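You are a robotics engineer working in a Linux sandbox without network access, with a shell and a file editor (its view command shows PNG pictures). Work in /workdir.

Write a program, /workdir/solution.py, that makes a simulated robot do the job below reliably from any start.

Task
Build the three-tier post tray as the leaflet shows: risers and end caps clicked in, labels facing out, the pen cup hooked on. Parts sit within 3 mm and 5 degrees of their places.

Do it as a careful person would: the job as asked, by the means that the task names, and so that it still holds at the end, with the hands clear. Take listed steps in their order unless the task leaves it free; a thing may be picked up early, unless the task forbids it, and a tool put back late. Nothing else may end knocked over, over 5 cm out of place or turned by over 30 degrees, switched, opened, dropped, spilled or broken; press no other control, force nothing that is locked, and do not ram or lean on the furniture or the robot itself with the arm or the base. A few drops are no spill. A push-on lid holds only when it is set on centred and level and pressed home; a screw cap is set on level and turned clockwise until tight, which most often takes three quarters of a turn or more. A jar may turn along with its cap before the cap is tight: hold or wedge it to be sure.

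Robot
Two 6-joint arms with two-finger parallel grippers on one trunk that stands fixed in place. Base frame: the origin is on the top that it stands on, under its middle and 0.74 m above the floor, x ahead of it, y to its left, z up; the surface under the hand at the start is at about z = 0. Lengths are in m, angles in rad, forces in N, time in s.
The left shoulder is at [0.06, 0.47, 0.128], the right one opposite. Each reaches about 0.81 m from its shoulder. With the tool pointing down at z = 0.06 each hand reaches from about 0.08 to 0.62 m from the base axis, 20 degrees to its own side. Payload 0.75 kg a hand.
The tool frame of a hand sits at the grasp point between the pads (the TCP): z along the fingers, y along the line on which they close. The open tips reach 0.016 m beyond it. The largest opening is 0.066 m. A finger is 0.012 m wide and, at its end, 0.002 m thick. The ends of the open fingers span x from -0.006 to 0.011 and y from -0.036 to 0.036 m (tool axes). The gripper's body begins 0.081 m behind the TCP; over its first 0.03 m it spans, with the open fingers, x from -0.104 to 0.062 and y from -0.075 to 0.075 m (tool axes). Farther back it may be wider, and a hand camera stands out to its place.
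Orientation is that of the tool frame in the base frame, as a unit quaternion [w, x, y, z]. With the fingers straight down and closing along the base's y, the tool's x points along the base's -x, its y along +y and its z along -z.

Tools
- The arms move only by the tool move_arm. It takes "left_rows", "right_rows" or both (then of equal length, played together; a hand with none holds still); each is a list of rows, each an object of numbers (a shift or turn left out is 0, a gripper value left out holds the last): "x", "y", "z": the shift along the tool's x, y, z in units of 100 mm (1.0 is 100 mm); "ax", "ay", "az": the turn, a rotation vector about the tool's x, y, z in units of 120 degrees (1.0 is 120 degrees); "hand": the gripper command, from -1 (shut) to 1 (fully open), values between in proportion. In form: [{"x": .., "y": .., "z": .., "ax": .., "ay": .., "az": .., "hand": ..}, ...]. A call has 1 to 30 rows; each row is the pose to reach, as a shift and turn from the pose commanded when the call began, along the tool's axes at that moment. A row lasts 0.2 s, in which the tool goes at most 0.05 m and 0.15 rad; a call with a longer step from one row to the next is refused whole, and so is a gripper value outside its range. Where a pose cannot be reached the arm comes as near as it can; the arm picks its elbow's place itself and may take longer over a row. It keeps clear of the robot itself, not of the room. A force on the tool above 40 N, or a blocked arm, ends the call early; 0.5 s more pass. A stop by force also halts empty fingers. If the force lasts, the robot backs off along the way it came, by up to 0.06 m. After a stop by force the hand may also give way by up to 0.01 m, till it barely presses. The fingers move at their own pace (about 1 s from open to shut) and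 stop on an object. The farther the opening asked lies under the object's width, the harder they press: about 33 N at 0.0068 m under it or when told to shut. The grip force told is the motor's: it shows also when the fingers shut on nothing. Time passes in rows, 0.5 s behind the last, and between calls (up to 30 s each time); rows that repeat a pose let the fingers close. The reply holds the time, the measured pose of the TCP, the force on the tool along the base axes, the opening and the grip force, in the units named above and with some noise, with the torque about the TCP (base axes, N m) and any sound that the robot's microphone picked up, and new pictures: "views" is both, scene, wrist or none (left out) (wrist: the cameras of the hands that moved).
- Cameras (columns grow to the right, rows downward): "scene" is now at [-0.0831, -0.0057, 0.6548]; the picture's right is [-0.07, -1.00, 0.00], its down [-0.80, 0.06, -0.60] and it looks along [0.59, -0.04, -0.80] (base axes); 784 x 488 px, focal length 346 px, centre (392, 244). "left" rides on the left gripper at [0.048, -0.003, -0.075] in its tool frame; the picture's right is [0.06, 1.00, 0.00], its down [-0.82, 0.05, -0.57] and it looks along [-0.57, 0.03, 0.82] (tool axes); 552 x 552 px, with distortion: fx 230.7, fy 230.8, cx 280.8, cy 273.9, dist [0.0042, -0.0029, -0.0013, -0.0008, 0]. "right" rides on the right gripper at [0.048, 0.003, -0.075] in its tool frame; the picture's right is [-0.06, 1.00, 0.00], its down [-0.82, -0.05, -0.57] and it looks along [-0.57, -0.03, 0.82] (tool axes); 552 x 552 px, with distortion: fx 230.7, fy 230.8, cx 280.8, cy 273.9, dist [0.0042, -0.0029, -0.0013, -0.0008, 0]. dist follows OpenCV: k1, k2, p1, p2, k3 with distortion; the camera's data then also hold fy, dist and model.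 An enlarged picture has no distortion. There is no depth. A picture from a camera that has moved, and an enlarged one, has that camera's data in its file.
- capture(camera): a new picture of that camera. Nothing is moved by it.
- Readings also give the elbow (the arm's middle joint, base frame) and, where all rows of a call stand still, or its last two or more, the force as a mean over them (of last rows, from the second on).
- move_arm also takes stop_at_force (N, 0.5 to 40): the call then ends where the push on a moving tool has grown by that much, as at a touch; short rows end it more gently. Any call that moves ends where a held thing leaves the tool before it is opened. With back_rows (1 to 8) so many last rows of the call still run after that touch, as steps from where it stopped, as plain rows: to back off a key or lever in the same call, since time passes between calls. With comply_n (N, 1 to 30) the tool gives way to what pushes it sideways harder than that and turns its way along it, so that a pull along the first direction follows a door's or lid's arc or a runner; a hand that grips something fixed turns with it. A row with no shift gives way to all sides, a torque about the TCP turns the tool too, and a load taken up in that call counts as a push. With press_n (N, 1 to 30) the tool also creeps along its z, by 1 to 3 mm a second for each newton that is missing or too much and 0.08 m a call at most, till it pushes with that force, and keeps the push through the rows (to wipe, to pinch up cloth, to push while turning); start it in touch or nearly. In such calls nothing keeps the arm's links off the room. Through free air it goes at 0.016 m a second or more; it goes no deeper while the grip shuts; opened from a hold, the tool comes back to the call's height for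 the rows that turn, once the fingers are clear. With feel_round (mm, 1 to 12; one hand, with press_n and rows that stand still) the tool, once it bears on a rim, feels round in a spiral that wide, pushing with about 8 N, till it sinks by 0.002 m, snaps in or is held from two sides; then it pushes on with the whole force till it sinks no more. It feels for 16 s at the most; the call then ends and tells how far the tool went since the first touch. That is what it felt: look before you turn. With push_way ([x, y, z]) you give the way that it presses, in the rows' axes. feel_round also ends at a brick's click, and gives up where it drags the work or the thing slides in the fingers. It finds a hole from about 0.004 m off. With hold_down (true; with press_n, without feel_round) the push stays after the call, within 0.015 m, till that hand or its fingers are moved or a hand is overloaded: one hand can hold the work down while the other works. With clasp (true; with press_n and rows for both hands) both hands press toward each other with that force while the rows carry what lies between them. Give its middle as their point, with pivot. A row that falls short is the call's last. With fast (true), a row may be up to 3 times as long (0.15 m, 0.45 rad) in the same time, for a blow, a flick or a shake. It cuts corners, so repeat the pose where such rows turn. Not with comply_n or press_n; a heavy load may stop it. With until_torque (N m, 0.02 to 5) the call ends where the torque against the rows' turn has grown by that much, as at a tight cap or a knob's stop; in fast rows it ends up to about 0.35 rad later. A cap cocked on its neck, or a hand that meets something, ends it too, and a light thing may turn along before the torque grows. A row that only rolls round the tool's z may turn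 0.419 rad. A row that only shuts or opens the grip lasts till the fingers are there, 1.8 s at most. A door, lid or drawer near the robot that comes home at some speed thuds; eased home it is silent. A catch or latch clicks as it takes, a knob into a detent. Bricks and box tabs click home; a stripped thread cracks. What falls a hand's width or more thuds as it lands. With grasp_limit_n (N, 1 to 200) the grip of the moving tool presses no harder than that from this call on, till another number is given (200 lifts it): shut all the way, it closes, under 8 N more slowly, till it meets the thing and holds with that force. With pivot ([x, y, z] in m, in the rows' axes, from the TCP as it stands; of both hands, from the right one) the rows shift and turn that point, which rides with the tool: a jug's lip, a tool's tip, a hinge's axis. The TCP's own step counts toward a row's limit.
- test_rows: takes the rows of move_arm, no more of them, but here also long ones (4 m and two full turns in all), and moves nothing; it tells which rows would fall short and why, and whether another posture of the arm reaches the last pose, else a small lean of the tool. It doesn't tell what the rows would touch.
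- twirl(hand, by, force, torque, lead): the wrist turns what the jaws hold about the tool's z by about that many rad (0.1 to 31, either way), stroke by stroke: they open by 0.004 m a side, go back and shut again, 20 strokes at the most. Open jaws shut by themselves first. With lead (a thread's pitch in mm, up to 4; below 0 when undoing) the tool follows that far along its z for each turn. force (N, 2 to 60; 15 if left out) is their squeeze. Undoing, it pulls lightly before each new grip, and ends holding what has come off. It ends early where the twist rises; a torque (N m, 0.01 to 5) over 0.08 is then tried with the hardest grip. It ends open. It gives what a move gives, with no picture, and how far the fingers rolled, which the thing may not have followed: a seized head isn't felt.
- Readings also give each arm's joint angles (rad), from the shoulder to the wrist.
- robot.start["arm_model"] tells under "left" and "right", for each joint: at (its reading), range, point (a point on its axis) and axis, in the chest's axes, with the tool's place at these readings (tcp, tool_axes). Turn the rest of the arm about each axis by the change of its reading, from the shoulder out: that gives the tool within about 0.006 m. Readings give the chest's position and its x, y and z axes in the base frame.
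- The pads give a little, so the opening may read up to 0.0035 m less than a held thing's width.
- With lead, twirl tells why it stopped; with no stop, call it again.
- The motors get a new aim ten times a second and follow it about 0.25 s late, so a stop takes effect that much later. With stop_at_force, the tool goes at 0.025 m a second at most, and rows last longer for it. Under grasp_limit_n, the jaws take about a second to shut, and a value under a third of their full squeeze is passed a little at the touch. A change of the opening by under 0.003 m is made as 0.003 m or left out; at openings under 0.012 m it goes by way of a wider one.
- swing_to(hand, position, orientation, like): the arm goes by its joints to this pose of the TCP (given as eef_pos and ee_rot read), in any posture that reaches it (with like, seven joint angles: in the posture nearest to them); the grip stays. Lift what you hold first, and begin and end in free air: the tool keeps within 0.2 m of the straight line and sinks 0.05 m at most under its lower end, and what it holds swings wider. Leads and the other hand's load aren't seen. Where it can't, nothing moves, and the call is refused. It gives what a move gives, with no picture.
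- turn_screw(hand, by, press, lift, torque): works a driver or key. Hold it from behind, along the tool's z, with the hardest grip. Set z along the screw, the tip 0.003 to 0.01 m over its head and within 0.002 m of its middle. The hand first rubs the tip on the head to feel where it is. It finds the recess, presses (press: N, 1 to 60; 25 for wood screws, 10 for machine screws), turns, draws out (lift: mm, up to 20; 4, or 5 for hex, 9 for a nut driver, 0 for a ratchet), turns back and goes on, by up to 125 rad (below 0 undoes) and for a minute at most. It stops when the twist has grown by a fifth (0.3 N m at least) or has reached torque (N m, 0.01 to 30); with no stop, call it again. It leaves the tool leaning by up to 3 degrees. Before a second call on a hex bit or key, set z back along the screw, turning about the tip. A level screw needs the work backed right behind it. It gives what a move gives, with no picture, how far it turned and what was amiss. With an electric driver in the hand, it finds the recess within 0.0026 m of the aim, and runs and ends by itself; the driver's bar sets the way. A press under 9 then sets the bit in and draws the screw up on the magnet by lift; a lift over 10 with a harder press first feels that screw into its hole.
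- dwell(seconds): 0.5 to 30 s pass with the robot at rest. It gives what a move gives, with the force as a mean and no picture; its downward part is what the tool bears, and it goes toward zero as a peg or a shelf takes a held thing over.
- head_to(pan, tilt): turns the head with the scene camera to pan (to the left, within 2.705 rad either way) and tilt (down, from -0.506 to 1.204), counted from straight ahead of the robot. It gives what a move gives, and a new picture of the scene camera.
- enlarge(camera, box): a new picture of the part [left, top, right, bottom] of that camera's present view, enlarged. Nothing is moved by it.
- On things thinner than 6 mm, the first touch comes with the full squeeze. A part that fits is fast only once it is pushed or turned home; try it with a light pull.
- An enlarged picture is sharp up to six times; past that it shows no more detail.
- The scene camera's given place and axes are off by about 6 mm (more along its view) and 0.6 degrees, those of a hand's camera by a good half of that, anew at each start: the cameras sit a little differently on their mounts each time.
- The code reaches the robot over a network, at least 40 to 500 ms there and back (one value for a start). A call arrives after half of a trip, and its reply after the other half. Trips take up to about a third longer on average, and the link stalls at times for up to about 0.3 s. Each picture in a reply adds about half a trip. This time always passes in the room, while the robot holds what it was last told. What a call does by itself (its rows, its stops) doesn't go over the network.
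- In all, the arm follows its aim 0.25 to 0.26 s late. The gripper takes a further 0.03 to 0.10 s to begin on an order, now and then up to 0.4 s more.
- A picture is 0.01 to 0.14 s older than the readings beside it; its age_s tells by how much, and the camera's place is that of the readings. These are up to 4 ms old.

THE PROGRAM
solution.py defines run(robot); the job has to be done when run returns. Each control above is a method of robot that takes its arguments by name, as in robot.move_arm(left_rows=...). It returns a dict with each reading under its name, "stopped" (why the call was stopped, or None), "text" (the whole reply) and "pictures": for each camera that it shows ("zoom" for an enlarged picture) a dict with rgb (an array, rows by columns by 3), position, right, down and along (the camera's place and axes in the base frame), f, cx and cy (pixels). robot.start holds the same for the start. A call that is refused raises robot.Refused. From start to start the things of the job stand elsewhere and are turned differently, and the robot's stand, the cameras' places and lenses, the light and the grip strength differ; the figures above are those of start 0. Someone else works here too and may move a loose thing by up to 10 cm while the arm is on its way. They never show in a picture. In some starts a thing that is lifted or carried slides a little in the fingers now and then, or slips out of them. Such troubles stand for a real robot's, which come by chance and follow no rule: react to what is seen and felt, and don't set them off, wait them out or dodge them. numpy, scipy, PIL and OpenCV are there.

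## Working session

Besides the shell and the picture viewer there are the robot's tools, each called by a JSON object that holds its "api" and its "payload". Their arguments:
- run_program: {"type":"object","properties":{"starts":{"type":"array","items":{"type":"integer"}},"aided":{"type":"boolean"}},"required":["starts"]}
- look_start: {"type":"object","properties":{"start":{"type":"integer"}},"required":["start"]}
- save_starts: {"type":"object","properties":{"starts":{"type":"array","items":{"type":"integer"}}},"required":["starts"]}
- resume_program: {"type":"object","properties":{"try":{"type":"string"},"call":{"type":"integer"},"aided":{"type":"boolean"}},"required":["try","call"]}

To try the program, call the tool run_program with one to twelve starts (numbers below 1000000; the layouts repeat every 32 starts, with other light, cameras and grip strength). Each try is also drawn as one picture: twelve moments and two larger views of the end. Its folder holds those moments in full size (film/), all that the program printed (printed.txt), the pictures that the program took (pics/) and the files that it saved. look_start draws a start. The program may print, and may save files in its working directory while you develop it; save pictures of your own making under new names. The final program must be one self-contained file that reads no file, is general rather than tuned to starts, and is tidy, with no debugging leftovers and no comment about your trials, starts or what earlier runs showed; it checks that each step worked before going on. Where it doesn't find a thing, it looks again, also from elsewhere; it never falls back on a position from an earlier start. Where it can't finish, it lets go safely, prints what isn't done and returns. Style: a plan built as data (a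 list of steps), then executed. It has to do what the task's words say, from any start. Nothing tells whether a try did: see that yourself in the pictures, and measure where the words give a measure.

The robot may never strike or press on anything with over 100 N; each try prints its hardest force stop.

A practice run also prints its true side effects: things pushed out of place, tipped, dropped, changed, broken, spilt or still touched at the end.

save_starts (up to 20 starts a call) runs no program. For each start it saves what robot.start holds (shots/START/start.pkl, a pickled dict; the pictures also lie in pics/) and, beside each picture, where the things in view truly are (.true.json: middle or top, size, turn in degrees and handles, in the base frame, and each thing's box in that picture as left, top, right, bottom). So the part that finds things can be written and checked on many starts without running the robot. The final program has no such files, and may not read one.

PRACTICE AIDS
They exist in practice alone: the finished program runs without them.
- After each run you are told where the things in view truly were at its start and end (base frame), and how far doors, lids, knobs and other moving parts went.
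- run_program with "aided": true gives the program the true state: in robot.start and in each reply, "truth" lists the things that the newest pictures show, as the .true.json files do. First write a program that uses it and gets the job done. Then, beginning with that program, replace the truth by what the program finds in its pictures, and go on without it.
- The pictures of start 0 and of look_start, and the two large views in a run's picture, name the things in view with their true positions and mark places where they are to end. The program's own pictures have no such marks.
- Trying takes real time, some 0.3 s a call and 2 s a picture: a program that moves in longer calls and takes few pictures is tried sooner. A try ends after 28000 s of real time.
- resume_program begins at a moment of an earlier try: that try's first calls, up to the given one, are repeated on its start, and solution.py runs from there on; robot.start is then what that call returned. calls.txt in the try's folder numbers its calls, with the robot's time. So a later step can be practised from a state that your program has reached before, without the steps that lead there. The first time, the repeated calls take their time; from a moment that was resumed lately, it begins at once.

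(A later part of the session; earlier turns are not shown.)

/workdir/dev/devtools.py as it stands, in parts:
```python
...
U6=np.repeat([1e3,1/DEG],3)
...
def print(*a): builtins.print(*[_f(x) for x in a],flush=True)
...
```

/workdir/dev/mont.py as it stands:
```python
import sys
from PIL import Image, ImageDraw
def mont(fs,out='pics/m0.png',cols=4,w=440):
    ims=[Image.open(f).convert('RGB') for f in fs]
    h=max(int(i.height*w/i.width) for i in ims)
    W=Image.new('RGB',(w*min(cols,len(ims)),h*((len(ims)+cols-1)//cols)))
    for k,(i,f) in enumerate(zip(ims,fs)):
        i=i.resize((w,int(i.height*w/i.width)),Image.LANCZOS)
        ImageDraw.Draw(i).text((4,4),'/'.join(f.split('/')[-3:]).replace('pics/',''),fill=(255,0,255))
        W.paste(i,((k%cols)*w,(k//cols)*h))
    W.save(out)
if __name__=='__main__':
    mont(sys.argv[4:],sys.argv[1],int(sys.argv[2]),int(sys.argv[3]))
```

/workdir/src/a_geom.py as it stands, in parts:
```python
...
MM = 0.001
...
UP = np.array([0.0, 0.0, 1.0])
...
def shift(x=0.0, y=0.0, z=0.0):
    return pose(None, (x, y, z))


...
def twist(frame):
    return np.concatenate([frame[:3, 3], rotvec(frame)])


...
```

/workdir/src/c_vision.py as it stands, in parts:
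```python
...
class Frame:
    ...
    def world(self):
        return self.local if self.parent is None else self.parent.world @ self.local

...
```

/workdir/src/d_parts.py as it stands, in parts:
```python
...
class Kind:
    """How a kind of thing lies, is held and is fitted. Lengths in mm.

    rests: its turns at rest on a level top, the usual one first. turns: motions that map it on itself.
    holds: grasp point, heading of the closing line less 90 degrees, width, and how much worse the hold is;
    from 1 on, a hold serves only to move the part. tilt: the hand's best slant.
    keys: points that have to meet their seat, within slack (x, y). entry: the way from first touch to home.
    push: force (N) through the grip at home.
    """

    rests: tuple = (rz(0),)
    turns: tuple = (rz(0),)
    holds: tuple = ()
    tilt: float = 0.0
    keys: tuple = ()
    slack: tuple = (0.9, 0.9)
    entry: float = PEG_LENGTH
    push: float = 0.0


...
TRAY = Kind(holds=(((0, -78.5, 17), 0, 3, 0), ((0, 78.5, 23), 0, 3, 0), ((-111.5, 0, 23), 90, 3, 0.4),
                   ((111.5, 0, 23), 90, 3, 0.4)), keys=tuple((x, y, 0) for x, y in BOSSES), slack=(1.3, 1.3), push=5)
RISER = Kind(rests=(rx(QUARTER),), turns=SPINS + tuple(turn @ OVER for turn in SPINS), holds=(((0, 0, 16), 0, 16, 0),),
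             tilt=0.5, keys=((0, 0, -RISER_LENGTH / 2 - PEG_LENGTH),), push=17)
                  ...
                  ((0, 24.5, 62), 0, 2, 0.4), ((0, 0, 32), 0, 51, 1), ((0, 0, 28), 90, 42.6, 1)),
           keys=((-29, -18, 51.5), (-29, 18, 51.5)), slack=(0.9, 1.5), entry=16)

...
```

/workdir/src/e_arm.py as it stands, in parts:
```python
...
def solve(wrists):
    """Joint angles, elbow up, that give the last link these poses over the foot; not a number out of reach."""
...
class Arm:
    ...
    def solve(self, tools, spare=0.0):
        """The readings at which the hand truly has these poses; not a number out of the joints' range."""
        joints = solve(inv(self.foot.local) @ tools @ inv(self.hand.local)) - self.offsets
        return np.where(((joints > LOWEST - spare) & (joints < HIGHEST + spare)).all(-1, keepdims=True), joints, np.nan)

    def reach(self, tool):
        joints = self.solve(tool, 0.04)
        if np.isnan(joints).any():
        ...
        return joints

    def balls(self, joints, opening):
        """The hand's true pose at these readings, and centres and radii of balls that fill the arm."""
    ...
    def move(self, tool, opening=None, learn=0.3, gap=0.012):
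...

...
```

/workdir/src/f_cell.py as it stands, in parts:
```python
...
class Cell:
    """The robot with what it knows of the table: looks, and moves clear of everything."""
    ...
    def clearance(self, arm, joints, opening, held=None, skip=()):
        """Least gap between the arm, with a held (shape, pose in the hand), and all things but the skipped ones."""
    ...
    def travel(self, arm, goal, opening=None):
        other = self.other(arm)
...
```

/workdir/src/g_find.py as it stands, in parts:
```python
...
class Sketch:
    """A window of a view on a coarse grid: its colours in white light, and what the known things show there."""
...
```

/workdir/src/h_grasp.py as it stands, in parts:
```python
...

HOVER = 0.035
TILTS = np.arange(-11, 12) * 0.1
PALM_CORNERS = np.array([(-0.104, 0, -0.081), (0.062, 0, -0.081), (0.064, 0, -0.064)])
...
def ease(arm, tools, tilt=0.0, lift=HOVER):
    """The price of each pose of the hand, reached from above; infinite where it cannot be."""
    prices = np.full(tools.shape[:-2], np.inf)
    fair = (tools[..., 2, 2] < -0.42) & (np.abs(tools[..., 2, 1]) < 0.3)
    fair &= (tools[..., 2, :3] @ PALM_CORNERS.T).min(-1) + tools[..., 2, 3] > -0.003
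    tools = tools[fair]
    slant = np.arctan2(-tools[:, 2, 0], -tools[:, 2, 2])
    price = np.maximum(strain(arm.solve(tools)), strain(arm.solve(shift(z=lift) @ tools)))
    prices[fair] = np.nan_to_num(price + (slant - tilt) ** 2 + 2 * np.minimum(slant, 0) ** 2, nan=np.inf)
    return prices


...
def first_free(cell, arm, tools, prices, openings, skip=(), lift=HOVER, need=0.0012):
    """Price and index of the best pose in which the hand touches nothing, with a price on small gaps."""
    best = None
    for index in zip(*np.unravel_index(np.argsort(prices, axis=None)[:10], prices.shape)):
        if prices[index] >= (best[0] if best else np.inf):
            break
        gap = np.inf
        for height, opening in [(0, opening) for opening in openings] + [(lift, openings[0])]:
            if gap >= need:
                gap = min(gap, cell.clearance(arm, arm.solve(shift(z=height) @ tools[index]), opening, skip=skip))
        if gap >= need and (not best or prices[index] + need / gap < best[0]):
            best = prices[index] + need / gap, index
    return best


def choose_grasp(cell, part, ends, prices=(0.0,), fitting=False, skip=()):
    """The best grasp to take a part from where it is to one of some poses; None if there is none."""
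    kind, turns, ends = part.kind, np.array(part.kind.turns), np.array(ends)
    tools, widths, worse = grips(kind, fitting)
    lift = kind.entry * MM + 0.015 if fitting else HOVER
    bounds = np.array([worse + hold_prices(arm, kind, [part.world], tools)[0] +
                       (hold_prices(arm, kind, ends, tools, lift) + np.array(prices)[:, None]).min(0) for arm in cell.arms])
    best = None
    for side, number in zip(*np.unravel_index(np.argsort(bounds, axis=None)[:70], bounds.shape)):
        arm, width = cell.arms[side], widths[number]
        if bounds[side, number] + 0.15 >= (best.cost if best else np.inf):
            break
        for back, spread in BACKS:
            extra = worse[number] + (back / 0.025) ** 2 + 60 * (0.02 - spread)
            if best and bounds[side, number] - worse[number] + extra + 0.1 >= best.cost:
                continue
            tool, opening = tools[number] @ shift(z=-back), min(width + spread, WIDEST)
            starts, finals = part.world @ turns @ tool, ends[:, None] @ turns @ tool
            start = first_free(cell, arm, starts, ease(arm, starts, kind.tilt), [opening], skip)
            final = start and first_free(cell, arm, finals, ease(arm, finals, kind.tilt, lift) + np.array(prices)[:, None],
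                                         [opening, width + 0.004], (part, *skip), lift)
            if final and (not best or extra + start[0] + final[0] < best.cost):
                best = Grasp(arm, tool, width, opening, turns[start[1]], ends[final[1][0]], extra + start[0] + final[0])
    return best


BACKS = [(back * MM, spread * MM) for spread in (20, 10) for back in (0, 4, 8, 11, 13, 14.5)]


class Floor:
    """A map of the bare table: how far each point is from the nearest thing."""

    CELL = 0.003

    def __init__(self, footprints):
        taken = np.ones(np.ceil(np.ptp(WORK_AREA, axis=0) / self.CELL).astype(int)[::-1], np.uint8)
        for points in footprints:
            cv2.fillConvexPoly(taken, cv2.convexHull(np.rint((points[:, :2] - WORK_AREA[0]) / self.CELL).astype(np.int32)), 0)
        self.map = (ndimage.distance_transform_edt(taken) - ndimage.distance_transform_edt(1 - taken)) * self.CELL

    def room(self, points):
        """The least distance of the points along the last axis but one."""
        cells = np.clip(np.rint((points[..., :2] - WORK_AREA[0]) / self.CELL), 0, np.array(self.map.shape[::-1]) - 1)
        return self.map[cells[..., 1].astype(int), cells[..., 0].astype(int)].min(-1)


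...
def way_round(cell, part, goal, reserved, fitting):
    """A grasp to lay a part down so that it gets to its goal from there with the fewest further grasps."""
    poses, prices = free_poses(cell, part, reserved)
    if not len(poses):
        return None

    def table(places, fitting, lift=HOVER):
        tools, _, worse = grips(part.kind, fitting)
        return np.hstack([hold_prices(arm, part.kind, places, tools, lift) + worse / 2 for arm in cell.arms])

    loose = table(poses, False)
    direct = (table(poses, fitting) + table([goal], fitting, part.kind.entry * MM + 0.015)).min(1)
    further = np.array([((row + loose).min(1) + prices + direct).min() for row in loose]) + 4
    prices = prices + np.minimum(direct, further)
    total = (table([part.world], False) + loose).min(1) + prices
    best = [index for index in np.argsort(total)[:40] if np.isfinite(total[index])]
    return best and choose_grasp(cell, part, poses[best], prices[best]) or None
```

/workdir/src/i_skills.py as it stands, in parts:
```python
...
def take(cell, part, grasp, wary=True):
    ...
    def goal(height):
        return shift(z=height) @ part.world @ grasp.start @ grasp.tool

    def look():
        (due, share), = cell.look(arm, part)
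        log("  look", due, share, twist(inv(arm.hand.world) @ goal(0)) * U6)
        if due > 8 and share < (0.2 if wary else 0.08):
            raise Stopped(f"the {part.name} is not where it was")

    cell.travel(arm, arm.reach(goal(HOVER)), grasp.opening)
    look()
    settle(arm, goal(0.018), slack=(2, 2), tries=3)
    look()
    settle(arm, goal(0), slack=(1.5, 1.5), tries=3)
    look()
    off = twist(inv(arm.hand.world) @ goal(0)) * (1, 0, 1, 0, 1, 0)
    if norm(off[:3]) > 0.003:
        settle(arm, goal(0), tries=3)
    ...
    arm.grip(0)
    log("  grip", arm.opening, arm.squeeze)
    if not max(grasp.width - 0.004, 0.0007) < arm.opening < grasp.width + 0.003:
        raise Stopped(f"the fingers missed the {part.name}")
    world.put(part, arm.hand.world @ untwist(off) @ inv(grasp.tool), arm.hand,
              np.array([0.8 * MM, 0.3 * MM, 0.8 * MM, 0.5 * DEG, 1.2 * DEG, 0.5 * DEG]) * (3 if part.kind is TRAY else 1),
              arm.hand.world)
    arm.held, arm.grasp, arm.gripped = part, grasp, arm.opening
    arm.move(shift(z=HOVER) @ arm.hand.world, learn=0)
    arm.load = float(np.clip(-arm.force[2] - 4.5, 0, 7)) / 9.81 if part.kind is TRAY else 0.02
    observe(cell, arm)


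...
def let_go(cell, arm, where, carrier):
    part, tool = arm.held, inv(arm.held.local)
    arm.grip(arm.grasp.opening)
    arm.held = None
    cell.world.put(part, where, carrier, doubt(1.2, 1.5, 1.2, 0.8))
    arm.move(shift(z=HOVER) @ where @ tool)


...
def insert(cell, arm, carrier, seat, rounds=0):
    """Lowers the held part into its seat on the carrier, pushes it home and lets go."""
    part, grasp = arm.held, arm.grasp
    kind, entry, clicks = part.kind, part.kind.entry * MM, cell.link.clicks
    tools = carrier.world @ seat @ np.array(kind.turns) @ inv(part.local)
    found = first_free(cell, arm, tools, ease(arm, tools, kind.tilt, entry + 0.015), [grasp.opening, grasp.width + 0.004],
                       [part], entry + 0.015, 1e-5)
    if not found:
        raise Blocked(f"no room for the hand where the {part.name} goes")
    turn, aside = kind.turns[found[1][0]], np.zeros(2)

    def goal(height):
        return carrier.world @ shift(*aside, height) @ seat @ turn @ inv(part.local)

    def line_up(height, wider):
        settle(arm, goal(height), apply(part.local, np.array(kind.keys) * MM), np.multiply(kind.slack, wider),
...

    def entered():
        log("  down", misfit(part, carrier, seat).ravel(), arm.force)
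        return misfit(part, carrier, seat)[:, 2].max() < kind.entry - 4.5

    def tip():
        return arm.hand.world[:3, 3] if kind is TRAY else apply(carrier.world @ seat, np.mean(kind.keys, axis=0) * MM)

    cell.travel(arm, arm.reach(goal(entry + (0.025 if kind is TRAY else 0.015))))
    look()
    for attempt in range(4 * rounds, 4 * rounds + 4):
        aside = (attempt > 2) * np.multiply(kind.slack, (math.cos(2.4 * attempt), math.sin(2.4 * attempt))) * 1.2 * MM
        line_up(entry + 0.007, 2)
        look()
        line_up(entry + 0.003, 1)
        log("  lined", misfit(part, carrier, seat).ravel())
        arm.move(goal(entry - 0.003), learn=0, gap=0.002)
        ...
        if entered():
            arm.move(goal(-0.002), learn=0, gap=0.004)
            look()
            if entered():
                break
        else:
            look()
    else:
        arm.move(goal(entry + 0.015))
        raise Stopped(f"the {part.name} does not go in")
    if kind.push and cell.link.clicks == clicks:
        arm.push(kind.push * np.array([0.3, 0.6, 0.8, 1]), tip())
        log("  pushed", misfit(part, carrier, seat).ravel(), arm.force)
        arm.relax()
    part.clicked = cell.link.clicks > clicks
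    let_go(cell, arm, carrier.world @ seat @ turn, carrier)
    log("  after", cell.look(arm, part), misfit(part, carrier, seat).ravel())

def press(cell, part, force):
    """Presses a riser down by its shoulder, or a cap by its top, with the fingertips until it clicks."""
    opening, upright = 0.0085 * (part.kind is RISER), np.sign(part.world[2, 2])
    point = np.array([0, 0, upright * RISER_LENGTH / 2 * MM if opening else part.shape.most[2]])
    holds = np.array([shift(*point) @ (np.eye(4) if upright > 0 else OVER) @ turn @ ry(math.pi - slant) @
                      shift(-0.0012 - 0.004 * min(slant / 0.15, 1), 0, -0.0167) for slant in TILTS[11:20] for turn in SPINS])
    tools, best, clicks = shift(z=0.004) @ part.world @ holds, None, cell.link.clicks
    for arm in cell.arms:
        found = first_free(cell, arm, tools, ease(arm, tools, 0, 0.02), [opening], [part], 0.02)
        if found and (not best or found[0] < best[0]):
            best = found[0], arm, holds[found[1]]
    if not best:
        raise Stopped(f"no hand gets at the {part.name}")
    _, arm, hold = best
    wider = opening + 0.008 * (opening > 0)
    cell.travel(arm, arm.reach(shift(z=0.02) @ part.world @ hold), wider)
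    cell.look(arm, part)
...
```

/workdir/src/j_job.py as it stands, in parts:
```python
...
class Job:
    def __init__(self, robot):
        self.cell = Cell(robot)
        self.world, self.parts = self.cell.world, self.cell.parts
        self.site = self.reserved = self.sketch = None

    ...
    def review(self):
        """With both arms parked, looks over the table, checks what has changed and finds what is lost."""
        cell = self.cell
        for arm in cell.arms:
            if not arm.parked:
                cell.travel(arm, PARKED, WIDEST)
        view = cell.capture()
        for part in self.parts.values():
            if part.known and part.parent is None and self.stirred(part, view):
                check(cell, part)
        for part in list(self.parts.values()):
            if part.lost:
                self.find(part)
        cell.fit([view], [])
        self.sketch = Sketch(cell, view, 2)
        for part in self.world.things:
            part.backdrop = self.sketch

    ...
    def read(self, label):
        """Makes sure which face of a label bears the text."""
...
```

```bash
cd /workdir && cat > dev/t15.py <<'EOF'
"""debug a failed route: runs the plan but skips to the cup"""
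import sys,runpy
P=runpy.run_path('/workdir/dev/plan.py');globals().update({k:v for k,v in P.items() if not k.startswith('__')})
G=P['G']
_route=Cell.route
def nearest(cell,arm,joints,opening):
    held = arm.held and (arm.held.shape, arm.held.local)
    base=cell.clearance(arm,joints,opening,held)
    out=[t.name for t in cell.world.things+cell.fixtures if cell.clearance(arm,joints,opening,held,[t])>base+1e-5]
    return round(base*1e3,1),out
def route(cell,arm,goal,opening):
    try: return _route(cell,arm,goal,opening)
    except Stopped:
        builtins.print('from',arm.joints,nearest(cell,arm,arm.joints,opening),'to',goal,nearest(cell,arm,goal,opening),arm.held and arm.held.name)
        for j in(arm.joints,goal):
          T=arm.balls(j,0)[0];builtins.print(twist(T)*U6)
          for h in(0.01,0.02,.035,.05,.075,.12):
            q=arm.solve(shift(z=h)@T,.04)
            builtins.print('  up',h,q,None if np.isnan(q).any() else nearest(cell,arm,q,opening))
        raise SystemExit
Cell.route=route
_ls=G['leaflet_steps']
P['go'](int(sys.argv[1]))
EOF
(timeout 500 python3 dev/t15.py 0 > /tmp/p1.txt 2>&1 & timeout 500 python3 dev/t15.py 1 > /tmp/p2.txt 2>&1; wait; cat /tmp/p1.txt /tmp/p2.txt)
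```

```text
from [ 0.41  0.71  1.02  0.6   1.46 -1.68] (np.float64(35.4), []) to [ 0.8   0.64  0.67  0.41  1.39 -0.76] (np.float64(1.5), ['orange tray']) pen cup
[ 505.02 -154.08  106.47 -131.97   84.01   40.86]
  up 0.01 [ 0.41  0.7   0.99  0.6   1.48 -1.66] (np.float64(45.4), [])
  up 0.02 [ 0.41  0.7   0.97  0.6   1.51 -1.65] (50.0, [])
  up 0.035 [ 0.41  0.69  0.93  0.6   1.55 -1.62] (50.0, [])
  up 0.05 [ 0.41  0.69  0.88  0.6   1.59 -1.59] (50.0, [])
  up 0.075 [ 0.41  0.7   0.79  0.6   1.66 -1.54] (50.0, [])
  up 0.12 [ 0.41  0.76  0.52  0.62  1.83 -1.42] (50.0, [])
[ 421.52   13.52  243.61 -107.68  107.68   33.3 ]
  up 0.01 [ 0.8   0.66  0.6   0.41  1.44 -0.74] (np.float64(1.5), ['orange tray'])
  up 0.02 [ 0.8   0.7   0.51  0.41  1.49 -0.71] (np.float64(1.5), ['orange tray'])
  up 0.035 [nan nan nan nan nan nan] None
  up 0.05 [nan nan nan nan nan nan] None
  up 0.075 [nan nan nan nan nan nan] None
  up 0.12 [nan nan nan nan nan nan] None
from [-1.05 -0.3   2.4  -0.42  1.18  2.02] (np.float64(16.2), ['orange tray']) to [-1.01  0.56  0.79  0.24  1.48 -0.64] (np.float64(1.5), ['orange tray']) pen cup
[ 97.64 253.2   97.46 171.95  22.55 -34.81]
  up 0.01 [-1.05 -0.32  2.38 -0.41  1.22  2.  ] (np.float64(16.2), ['orange tray'])
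  up 0.02 [-1.05 -0.34  2.36 -0.41  1.26  1.98] (np.float64(16.2), ['orange tray'])
  up 0.035 [-1.05 -0.37  2.32 -0.4   1.31  1.96] (np.float64(16.6), ['orange tray'])
  up 0.05 [-1.05 -0.39  2.29 -0.4   1.36  1.94] (np.float64(20.6), ['orange tray'])
  up 0.075 [-1.05 -0.41  2.22 -0.39  1.45  1.9 ] (np.float64(36.6), ['orange tray'])
  up 0.12 [-1.05 -0.44  2.09 -0.39  1.6   1.84] (50.0, [])
[401.15  19.02 234.29  27.32 154.94  -5.54]
  up 0.01 [-1.01  0.57  0.72  0.24  1.52 -0.63] (np.float64(1.5), ['orange tray'])
  up 0.02 [-1.01  0.59  0.65  0.24  1.57 -0.62] (np.float64(1.5), ['orange tray'])
  up 0.035 [-1.01  0.64  0.52  0.24  1.66 -0.6 ] (np.float64(1.5), ['orange tray'])
  up 0.05 [nan nan nan nan nan nan] None
  up 0.075 [nan nan nan nan nan nan] None
  up 0.12 [nan nan nan nan nan nan] None
```

```bash
cd /workdir && python3 - <<'EOF'
import re
def sub(f,a,b,n=1):
    s=open(f).read();assert s.count(a)>=1,(f,a);s=s.replace(a,b) if n==0 else s.replace(a,b,n);open(f,'w').write(s)
f='src/d_parts.py'
sub(f,"    push: force (N) through the grip at home.\n","    stand_off: from there to where the part comes in. push: force (N) through the grip at home.\n")
sub(f,"    push: float = 0.0\n",'''    stand_off: tuple = (0, 0, 15)
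    push: float = 0.0

    def approach(self, seat):
        """The way from a seat on the table to where the part waits before it goes in."""
        return seat[:3, :3] @ (self.entry * UP + self.stand_off) * MM
''')
sub(f,"slack=(1.3, 1.3), push=5)","slack=(1.3, 1.3),\n            stand_off=(0, 0, 25), push=5)")
sub(f,"slack=(0.9, 1.5), entry=16)","slack=(0.9, 1.5), entry=16, stand_off=(20, 0, 12))")
f='src/h_grasp.py'
sub(f,"HOVER = 0.035\n","HOVER = 0.035 * UP\nBACKS = [(back * MM, spread * MM) for spread in (20, 10) for back in (0, 4, 8, 11, 13, 14.5)]\n")
sub(f,'''

BACKS = [(back * MM, spread * MM) for spread in (20, 10) for back in (0, 4, 8, 11, 13, 14.5)]


class Floor''','''

class Floor''')
sub(f,"arm.solve(shift(z=lift) @ tools)","arm.solve(shift(*lift) @ tools)")
sub(f,"for height, opening in [(0, opening) for opening in openings] + [(lift, openings[0])]:","for way, opening in [(0 * lift, opening) for opening in openings] + [(lift, openings[0])]:")
sub(f,"arm.solve(shift(z=height) @ tools[index])","arm.solve(shift(*way) @ tools[index])")
sub(f,"lift = kind.entry * MM + 0.015 if fitting else HOVER","lift = kind.approach(ends[0]) if fitting else HOVER")
sub(f,"table([goal], fitting, part.kind.entry * MM + 0.015)","table([goal], fitting, part.kind.approach(goal))")
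f='src/i_skills.py'
sub(f,"cell.travel(arm, arm.reach(goal(HOVER)), grasp.opening)","cell.travel(arm, arm.reach(goal(HOVER[2])), grasp.opening)")
sub(f,"arm.move(shift(z=HOVER) @ arm.hand.world, learn=0)","arm.move(shift(*HOVER) @ arm.hand.world, learn=0)")
sub(f,"arm.move(shift(z=HOVER) @ where @ tool)","arm.move(shift(*HOVER) @ where @ tool)")
sub(f,'''    found = first_free(cell, arm, tools, ease(arm, tools, kind.tilt, entry + 0.015), [grasp.opening, grasp.width + 0.004],
                       [part], entry + 0.015, 1e-5)
''','''    lift = kind.approach(carrier.world)
    found = first_free(cell, arm, tools, ease(arm, tools, kind.tilt, lift), [grasp.opening, grasp.width + 0.004], [part],
                       lift, 1e-5)
''')
sub(f,"cell.travel(arm, arm.reach(goal(entry + (0.025 if kind is TRAY else 0.015))))","cell.travel(arm, arm.reach(shift(*lift) @ goal(0)))")
sub(f,"        arm.move(goal(entry + 0.015))\n","        arm.move(goal(lift[2]))\n        arm.move(shift(*lift) @ goal(0))\n")
sub(f,"ease(arm, tools, 0, 0.02), [opening], [part], 0.02)","ease(arm, tools, 0, 0.02 * UP), [opening], [part], 0.02 * UP)")
sub('src/j_job.py',"self.site = self.reserved = self.sketch = None","self.site = self.reserved = self.trouble = None\n        self.shaken = False")
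sub('src/j_job.py',"""        self.sketch = Sketch(cell, view, 2)
        for part in self.world.things:
            part.backdrop = self.sketch""","""        sketch = Sketch(cell, view, 2)
        for part in self.world.things:
            part.backdrop = sketch""")
EOF
grep -n "HOVER" src/*.py; ./build.sh dev/devtools.py; (timeout 550 python3 dev/plan.py 0 8 9 10 11 > /tmp/p1.txt 2>&1 & timeout 550 python3 dev/plan.py 1 5 12 13 14 > /tmp/p2.txt 2>&1; wait; cat /tmp/p1.txt /tmp/p2.txt | sed 's/ris[LR][01]\.[0-9] //g')
```

```text
src/h_grasp.py:4:HOVER = 0.035 * UP
src/h_grasp.py:31:def ease(arm, tools, tilt=0.0, lift=HOVER):
src/h_grasp.py:43:def hold_prices(arm, kind, poses, tools, lift=HOVER):
src/h_grasp.py:48:def first_free(cell, arm, tools, prices, openings, skip=(), lift=HOVER, need=0.0012):
src/h_grasp.py:67:    lift = kind.approach(ends[0]) if fitting else HOVER
src/h_grasp.py:141:    def table(places, fitting, lift=HOVER):
src/i_skills.py:45:    cell.travel(arm, arm.reach(goal(HOVER[2])), grasp.opening)
src/i_skills.py:64:    arm.move(shift(*HOVER) @ arm.hand.world, learn=0)
src/i_skills.py:94:    arm.move(shift(*HOVER) @ where @ tool)
0 95s <site [0.0 -20.0 25.0] 2.2249 0.03> LAY-blaL1.4 greR1.0 blutL0.7 yelR2.3 oratR1.0 redR1.2 divR1.3 divR1.4 penR3.4 <Trouble: no free way for the right arm> <Trouble: no free way for the right arm> <Trouble: no free way for the right arm> penR3.3 <Trouble: no free way for the right arm> <Trouble: no free way for the right arm> <Trouble: no free way for the right arm> penR3.2 <Trouble: no free way for the right arm> <Trouble: no free way for the right arm> <Trouble: no free way for the right arm> penR3.2 <Trouble: no free way for the right arm> endL2.9 endL1.9 endL1.6 endL2.7 <Not done: pen cup on the orange tray>
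8 81s <site [-5.0 -30.0 10.0] 1.3566 0.0268> LAY-blaR1.0 LAY-greR5.1 greR1.0 blutL0.7 yelR1.0 oratR1.0 redR1.2 divR1.2 divR1.2 LAY-penR4.4 penR1.8 endL3.3 endL2.1 endL1.6 endL2.7 <The post tray is built.>
9 161s <site [0.0 5.0 0.0] 1.1202 0.0537> LAY-redR3.1 LAY-blaL0.9 LAY-yelR2.5 LAY-yelR2.5 LAY-yelR2.5 LAY-yelR2.5 LAY-yelR2.5 LAY-yelR2.5 LAY-yelR2.5 LAY-yelR2.5 LAY-yelR2.5 LAY-yelR2.5 LAY-yelR2.5 LAY-yelR2.5 LAY-yelR2.5 LAY-yelR2.5 LAY-yelR2.5 LAY-yelR2.5 LAY-yelR2.5 LAY-yelR2.5 LAY-yelR2.5 LAY-yelR2.5 LAY-yelR2.5 LAY-yelR2.5 LAY-yelR2.5 LAY-yelR2.5 LAY-yelR2.5 LAY-yelR2.5 LAY-yelR2.5 LAY-yelR2.5 LAY-yelR2.5 LAY-yelR2.5 blutL0.6 yelR1.2 oratR1.5 redR1.3 divR1.6 divR1.4 LAY-penL4.0 penL2.4 <Trouble: no free way for the left arm> <Trouble: no free way for the left arm> <Trouble: no free way for the left arm> penL2.4 <Trouble: no free way for the left arm> <Trouble: no free way for the left arm> <Trouble: no free way for the left arm> penL2.4 <Trouble: no free way for the left arm> <Trouble: no free way for the left arm> <Trouble: no free way for the left arm> penL2.4 <Trouble: no free way for the left arm> endL2.7 endL2.0 endL1.6 endL1.8 <Not done: green label on the black tray; pen cup on the orange tray>
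10 94s <site [0.0 5.0 0.0] 0.1202 0.0537> LAY-blaL1.0 greR1.1 blutL0.6 yelR1.1 oratR1.1 redR1.9 divR1.6 divR1.4 LAY-penL3.7 penL2.4 <Trouble: no free way for the left arm> <Trouble: no free way for the left arm> <Trouble: no free way for the left arm> penL2.3 <Trouble: no free way for the left arm> <Trouble: no free way for the left arm> <Trouble: no free way for the left arm> penL2.3 <Trouble: no free way for the left arm> <Trouble: no free way for the left arm> <Trouble: no free way for the left arm> penL2.3 <Trouble: no free way for the left arm> endL2.7 endL2.0 endL1.6 endL1.8 <Not done: pen cup on the orange tray>
11 77s <site [-5.0 -30.0 10.0] 1.3566 0.0268> LAY-blaR0.9 greR1.0 blutL0.7 yelR1.3 oratR1.2 redR1.7 divR1.2 divR1.2 penR6.3 endL3.3 endL2.1 endL1.6 endL2.7 <The post tray is built.>
1 99s <site [10.0 25.0 5.0] 1.7147 0.0391> LAY-penL4.2 LAY-blaL0.7 greR1.1 blutL0.6 yelR1.5 oratR2.0 redR2.1 divR1.8 divR1.8 penL2.0 <Trouble: no free way for the left arm> <Trouble: no free way for the left arm> <Trouble: no free way for the left arm> penL2.0 <Trouble: no free way for the left arm> <Trouble: no free way for the left arm> <Trouble: no free way for the left arm> penL2.0 <Trouble: no free way for the left arm> <Trouble: no free way for the left arm> <Trouble: no free way for the left arm> penL2.0 <Trouble: no free way for the left arm> endL2.6 endL2.0 endL1.7 endL1.8 <Not done: pen cup on the orange tray>
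5 77s <site [-5.0 -30.0 10.0] 1.3566 0.0268> LAY-blaR0.9 LAY-greR4.8 greR1.2 blutL0.7 yelR1.1 oratR0.9 redR1.1 divR1.2 divR1.2 penR2.4 endL3.3 endL2.1 endL1.6 endL2.7 <The post tray is built.>
12 187s <site [0.0 0.0 0.0] 0.0937 0.057> LAY-blaL0.8 greR1.1 blutL0.6 LAY-yelR12.8 <Trouble: no free way for the right arm> <Trouble: no room for the hand where the yellow label goes> yelR1.4 oratR1.1 redR1.6 divR1.6 divR1.5 penL2.8 <Trouble: no free way for the left arm> <Trouble: no free way for the left arm> <Trouble: no free way for the left arm> penL2.6 <Trouble: no free way for the left arm> <Trouble: no free way for the left arm> <Trouble: no free way for the left arm> penL2.6 <Trouble: no free way for the left arm> <Trouble: no free way for the left arm> <Trouble: no free way for the left arm> penL2.6 <Trouble: no free way for the left arm> <Trouble: no hand gets at the end cap 4> <Trouble: no hand gets at the end cap 4> <Trouble: no hand gets at the end cap 4> <Trouble: no hand gets at the end cap 4> <Trouble: no hand gets at the end cap 4> <Trouble: no hand gets at the end cap 4> <Trouble: no hand gets at the end cap 4> <Trouble: no hand gets at the end cap 4> <Trouble: no hand gets at the end cap 4> <Trouble: no hand gets at the end cap 4> <Trouble: no hand gets at the end cap 4> <Trouble: no hand gets at the end cap 4> <Trouble: no hand gets at the end cap 4> <Trouble: no hand gets at the end cap 4> <Trouble: no hand gets at the end cap 4> <Trouble: no hand gets at the end cap 4> <Trouble: no hand gets at the end cap 4> <Trouble: no hand gets at the end cap 4> <Trouble: no hand gets at the end cap 4> <Trouble: no hand gets at the end cap 4> <Trouble: no hand gets at the end cap 4> <Trouble: no hand gets at the end cap 4> <Trouble: no hand gets at the end cap 4> <Trouble: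 no hand gets at the end cap 4> <Trouble: no hand gets at the end cap 4> <Trouble: no hand gets at the end cap 4> <Trouble: no hand gets at the end cap 4> <Trouble: no hand gets at the end cap 4> <Trouble: no hand gets at the end cap 4> <Trouble: no hand gets at the end cap 4> <Trouble: no hand gets at the end cap 4> <Trouble: no hand gets at the end cap 4> <Trouble: no hand gets at the end cap 4> <Trouble: no hand gets at the end cap 4> <Trouble: no hand gets at the end cap 4> <Trouble: no hand gets at the end cap 4> <Trouble: no hand gets at the end cap 4> <Trouble: no hand gets at the end cap 4> <Trouble: no hand gets at the end cap 4> <Trouble: no hand gets at the end cap 4> <Not done: pen cup on the orange tray; end cap on the orange tray; end cap on the orange tray; end cap on the orange tray; end cap on the orange tray>
13 65s <site [0.0 15.0 0.0] 0.3095 0.0417> LAY-blaL0.9 LAY-greR4.7 greR1.0 blutL0.6 yelR1.4 oratR1.2 redR1.4 divR1.8 divR1.6 penR9.2 <Trouble: the right arm cannot reach that far> endL2.6 endL2.1 endL2.3 endL3.1 <The post tray is built.>
14 115s <site [-5.0 -30.0 10.0] 1.3566 0.0268> LAY-blaR0.9 greR1.0 blutL0.7 LAY-redR2.6 LAY-redR2.4 LAY-redR2.4 LAY-redR2.4 LAY-redR2.4 LAY-redR2.4 LAY-redR2.4 LAY-redR2.4 LAY-redR2.4 LAY-redR2.4 LAY-redR2.4 LAY-redR2.4 LAY-redR2.4 LAY-redR2.4 LAY-redR2.4 LAY-redR2.4 LAY-redR2.4 LAY-redR2.4 LAY-redR2.4 LAY-redR2.4 LAY-redR2.4 LAY-redR2.4 LAY-redR2.4 LAY-redR2.4 LAY-redR2.4 LAY-redR2.4 LAY-redR2.4 LAY-redR2.4 LAY-redR2.4 LAY-redR2.4 oratR1.0 redR1.1 divR1.2 divR1.2 penR4.2 endL3.2 endL2.1 endL1.6 endL2.7 <Not done: yellow label on the blue tray>
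```

```bash
cd /workdir && (timeout 500 python3 dev/t15.py 0 > /tmp/p1.txt 2>&1 & timeout 500 python3 dev/t15.py 10 > /tmp/p2.txt 2>&1; wait; cat /tmp/p1.txt /tmp/p2.txt)
```

```text
from [ 0.38  0.72  1.03  0.7   1.47 -1.74] (np.float64(35.4), []) to [ 0.75  0.63  0.74  0.51  1.29 -0.85] (np.float64(17.4), ['orange tray']) pen cup
[ 505.93 -156.04  107.34 -127.95   81.45   46.75]
  up 0.01 [ 0.38  0.71  1.01  0.7   1.49 -1.72] (np.float64(45.4), [])
  up 0.02 [ 0.38  0.71  0.99  0.7   1.51 -1.7 ] (50.0, [])
  up 0.035 [ 0.38  0.7   0.95  0.7   1.55 -1.67] (50.0, [])
  up 0.05 [ 0.38  0.7   0.91  0.7   1.58 -1.64] (50.0, [])
  up 0.075 [ 0.38  0.7   0.82  0.7   1.65 -1.59] (50.0, [])
  up 0.12 [ 0.38  0.74  0.59  0.72  1.79 -1.46] (50.0, [])
[ 441.52   11.36  241.47 -104.03  104.03   37.97]
  up 0.01 [ 0.75  0.65  0.68  0.51  1.33 -0.82] (np.float64(21.5), ['orange tray'])
  up 0.02 [ 0.75  0.67  0.61  0.5   1.37 -0.8 ] (np.float64(21.5), ['orange tray'])
  up 0.035 [ 0.75  0.72  0.46  0.5   1.46 -0.75] (np.float64(21.5), ['orange tray'])
  up 0.05 [nan nan nan nan nan nan] None
  up 0.075 [nan nan nan nan nan nan] None
  up 0.12 [nan nan nan nan nan nan] None
from [-0.09  0.1   1.99 -0.57  1.08  1.76] (np.float64(35.3), []) to [-1.05  0.64  0.68  0.28  1.41 -0.6 ] (np.float64(17.4), ['orange tray']) pen cup
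[408.16 342.24  96.77 111.23 111.17 -28.41]
  up 0.01 [-0.09  0.08  1.97 -0.56  1.11  1.74] (np.float64(45.3), [])
  up 0.02 [-0.09  0.07  1.96 -0.56  1.13  1.72] (50.0, [])
  up 0.035 [-0.09  0.05  1.93 -0.54  1.18  1.7 ] (50.0, [])
  up 0.05 [-0.09  0.03  1.9  -0.53  1.22  1.67] (50.0, [])
  up 0.075 [-0.09  0.    1.84 -0.52  1.29  1.63] (50.0, [])
  up 0.12 [-0.09 -0.03  1.72 -0.5   1.42  1.55] (50.0, [])
[404.29 -20.13 231.05  32.86 148.22  -8.39]
  up 0.01 [-1.05  0.66  0.61  0.28  1.45 -0.59] (np.float64(21.5), ['orange tray'])
  up 0.02 [-1.05  0.69  0.52  0.28  1.51 -0.57] (np.float64(21.5), ['orange tray'])
  up 0.035 [-1.05  0.8   0.27  0.28  1.66 -0.53] (np.float64(21.5), ['orange tray'])
  up 0.05 [nan nan nan nan nan nan] None
  up 0.075 [nan nan nan nan nan nan] None
  up 0.12 [nan nan nan nan nan nan] None
```

```bash
cd /workdir && python3 dev/mont.py pics/m0.png 2 784 shots/9/pics/000_scene.png shots/14/pics/000_scene.png shots/12/pics/000_scene.png shots/16/pics/000_scene.png
```

```text
(no output)
```

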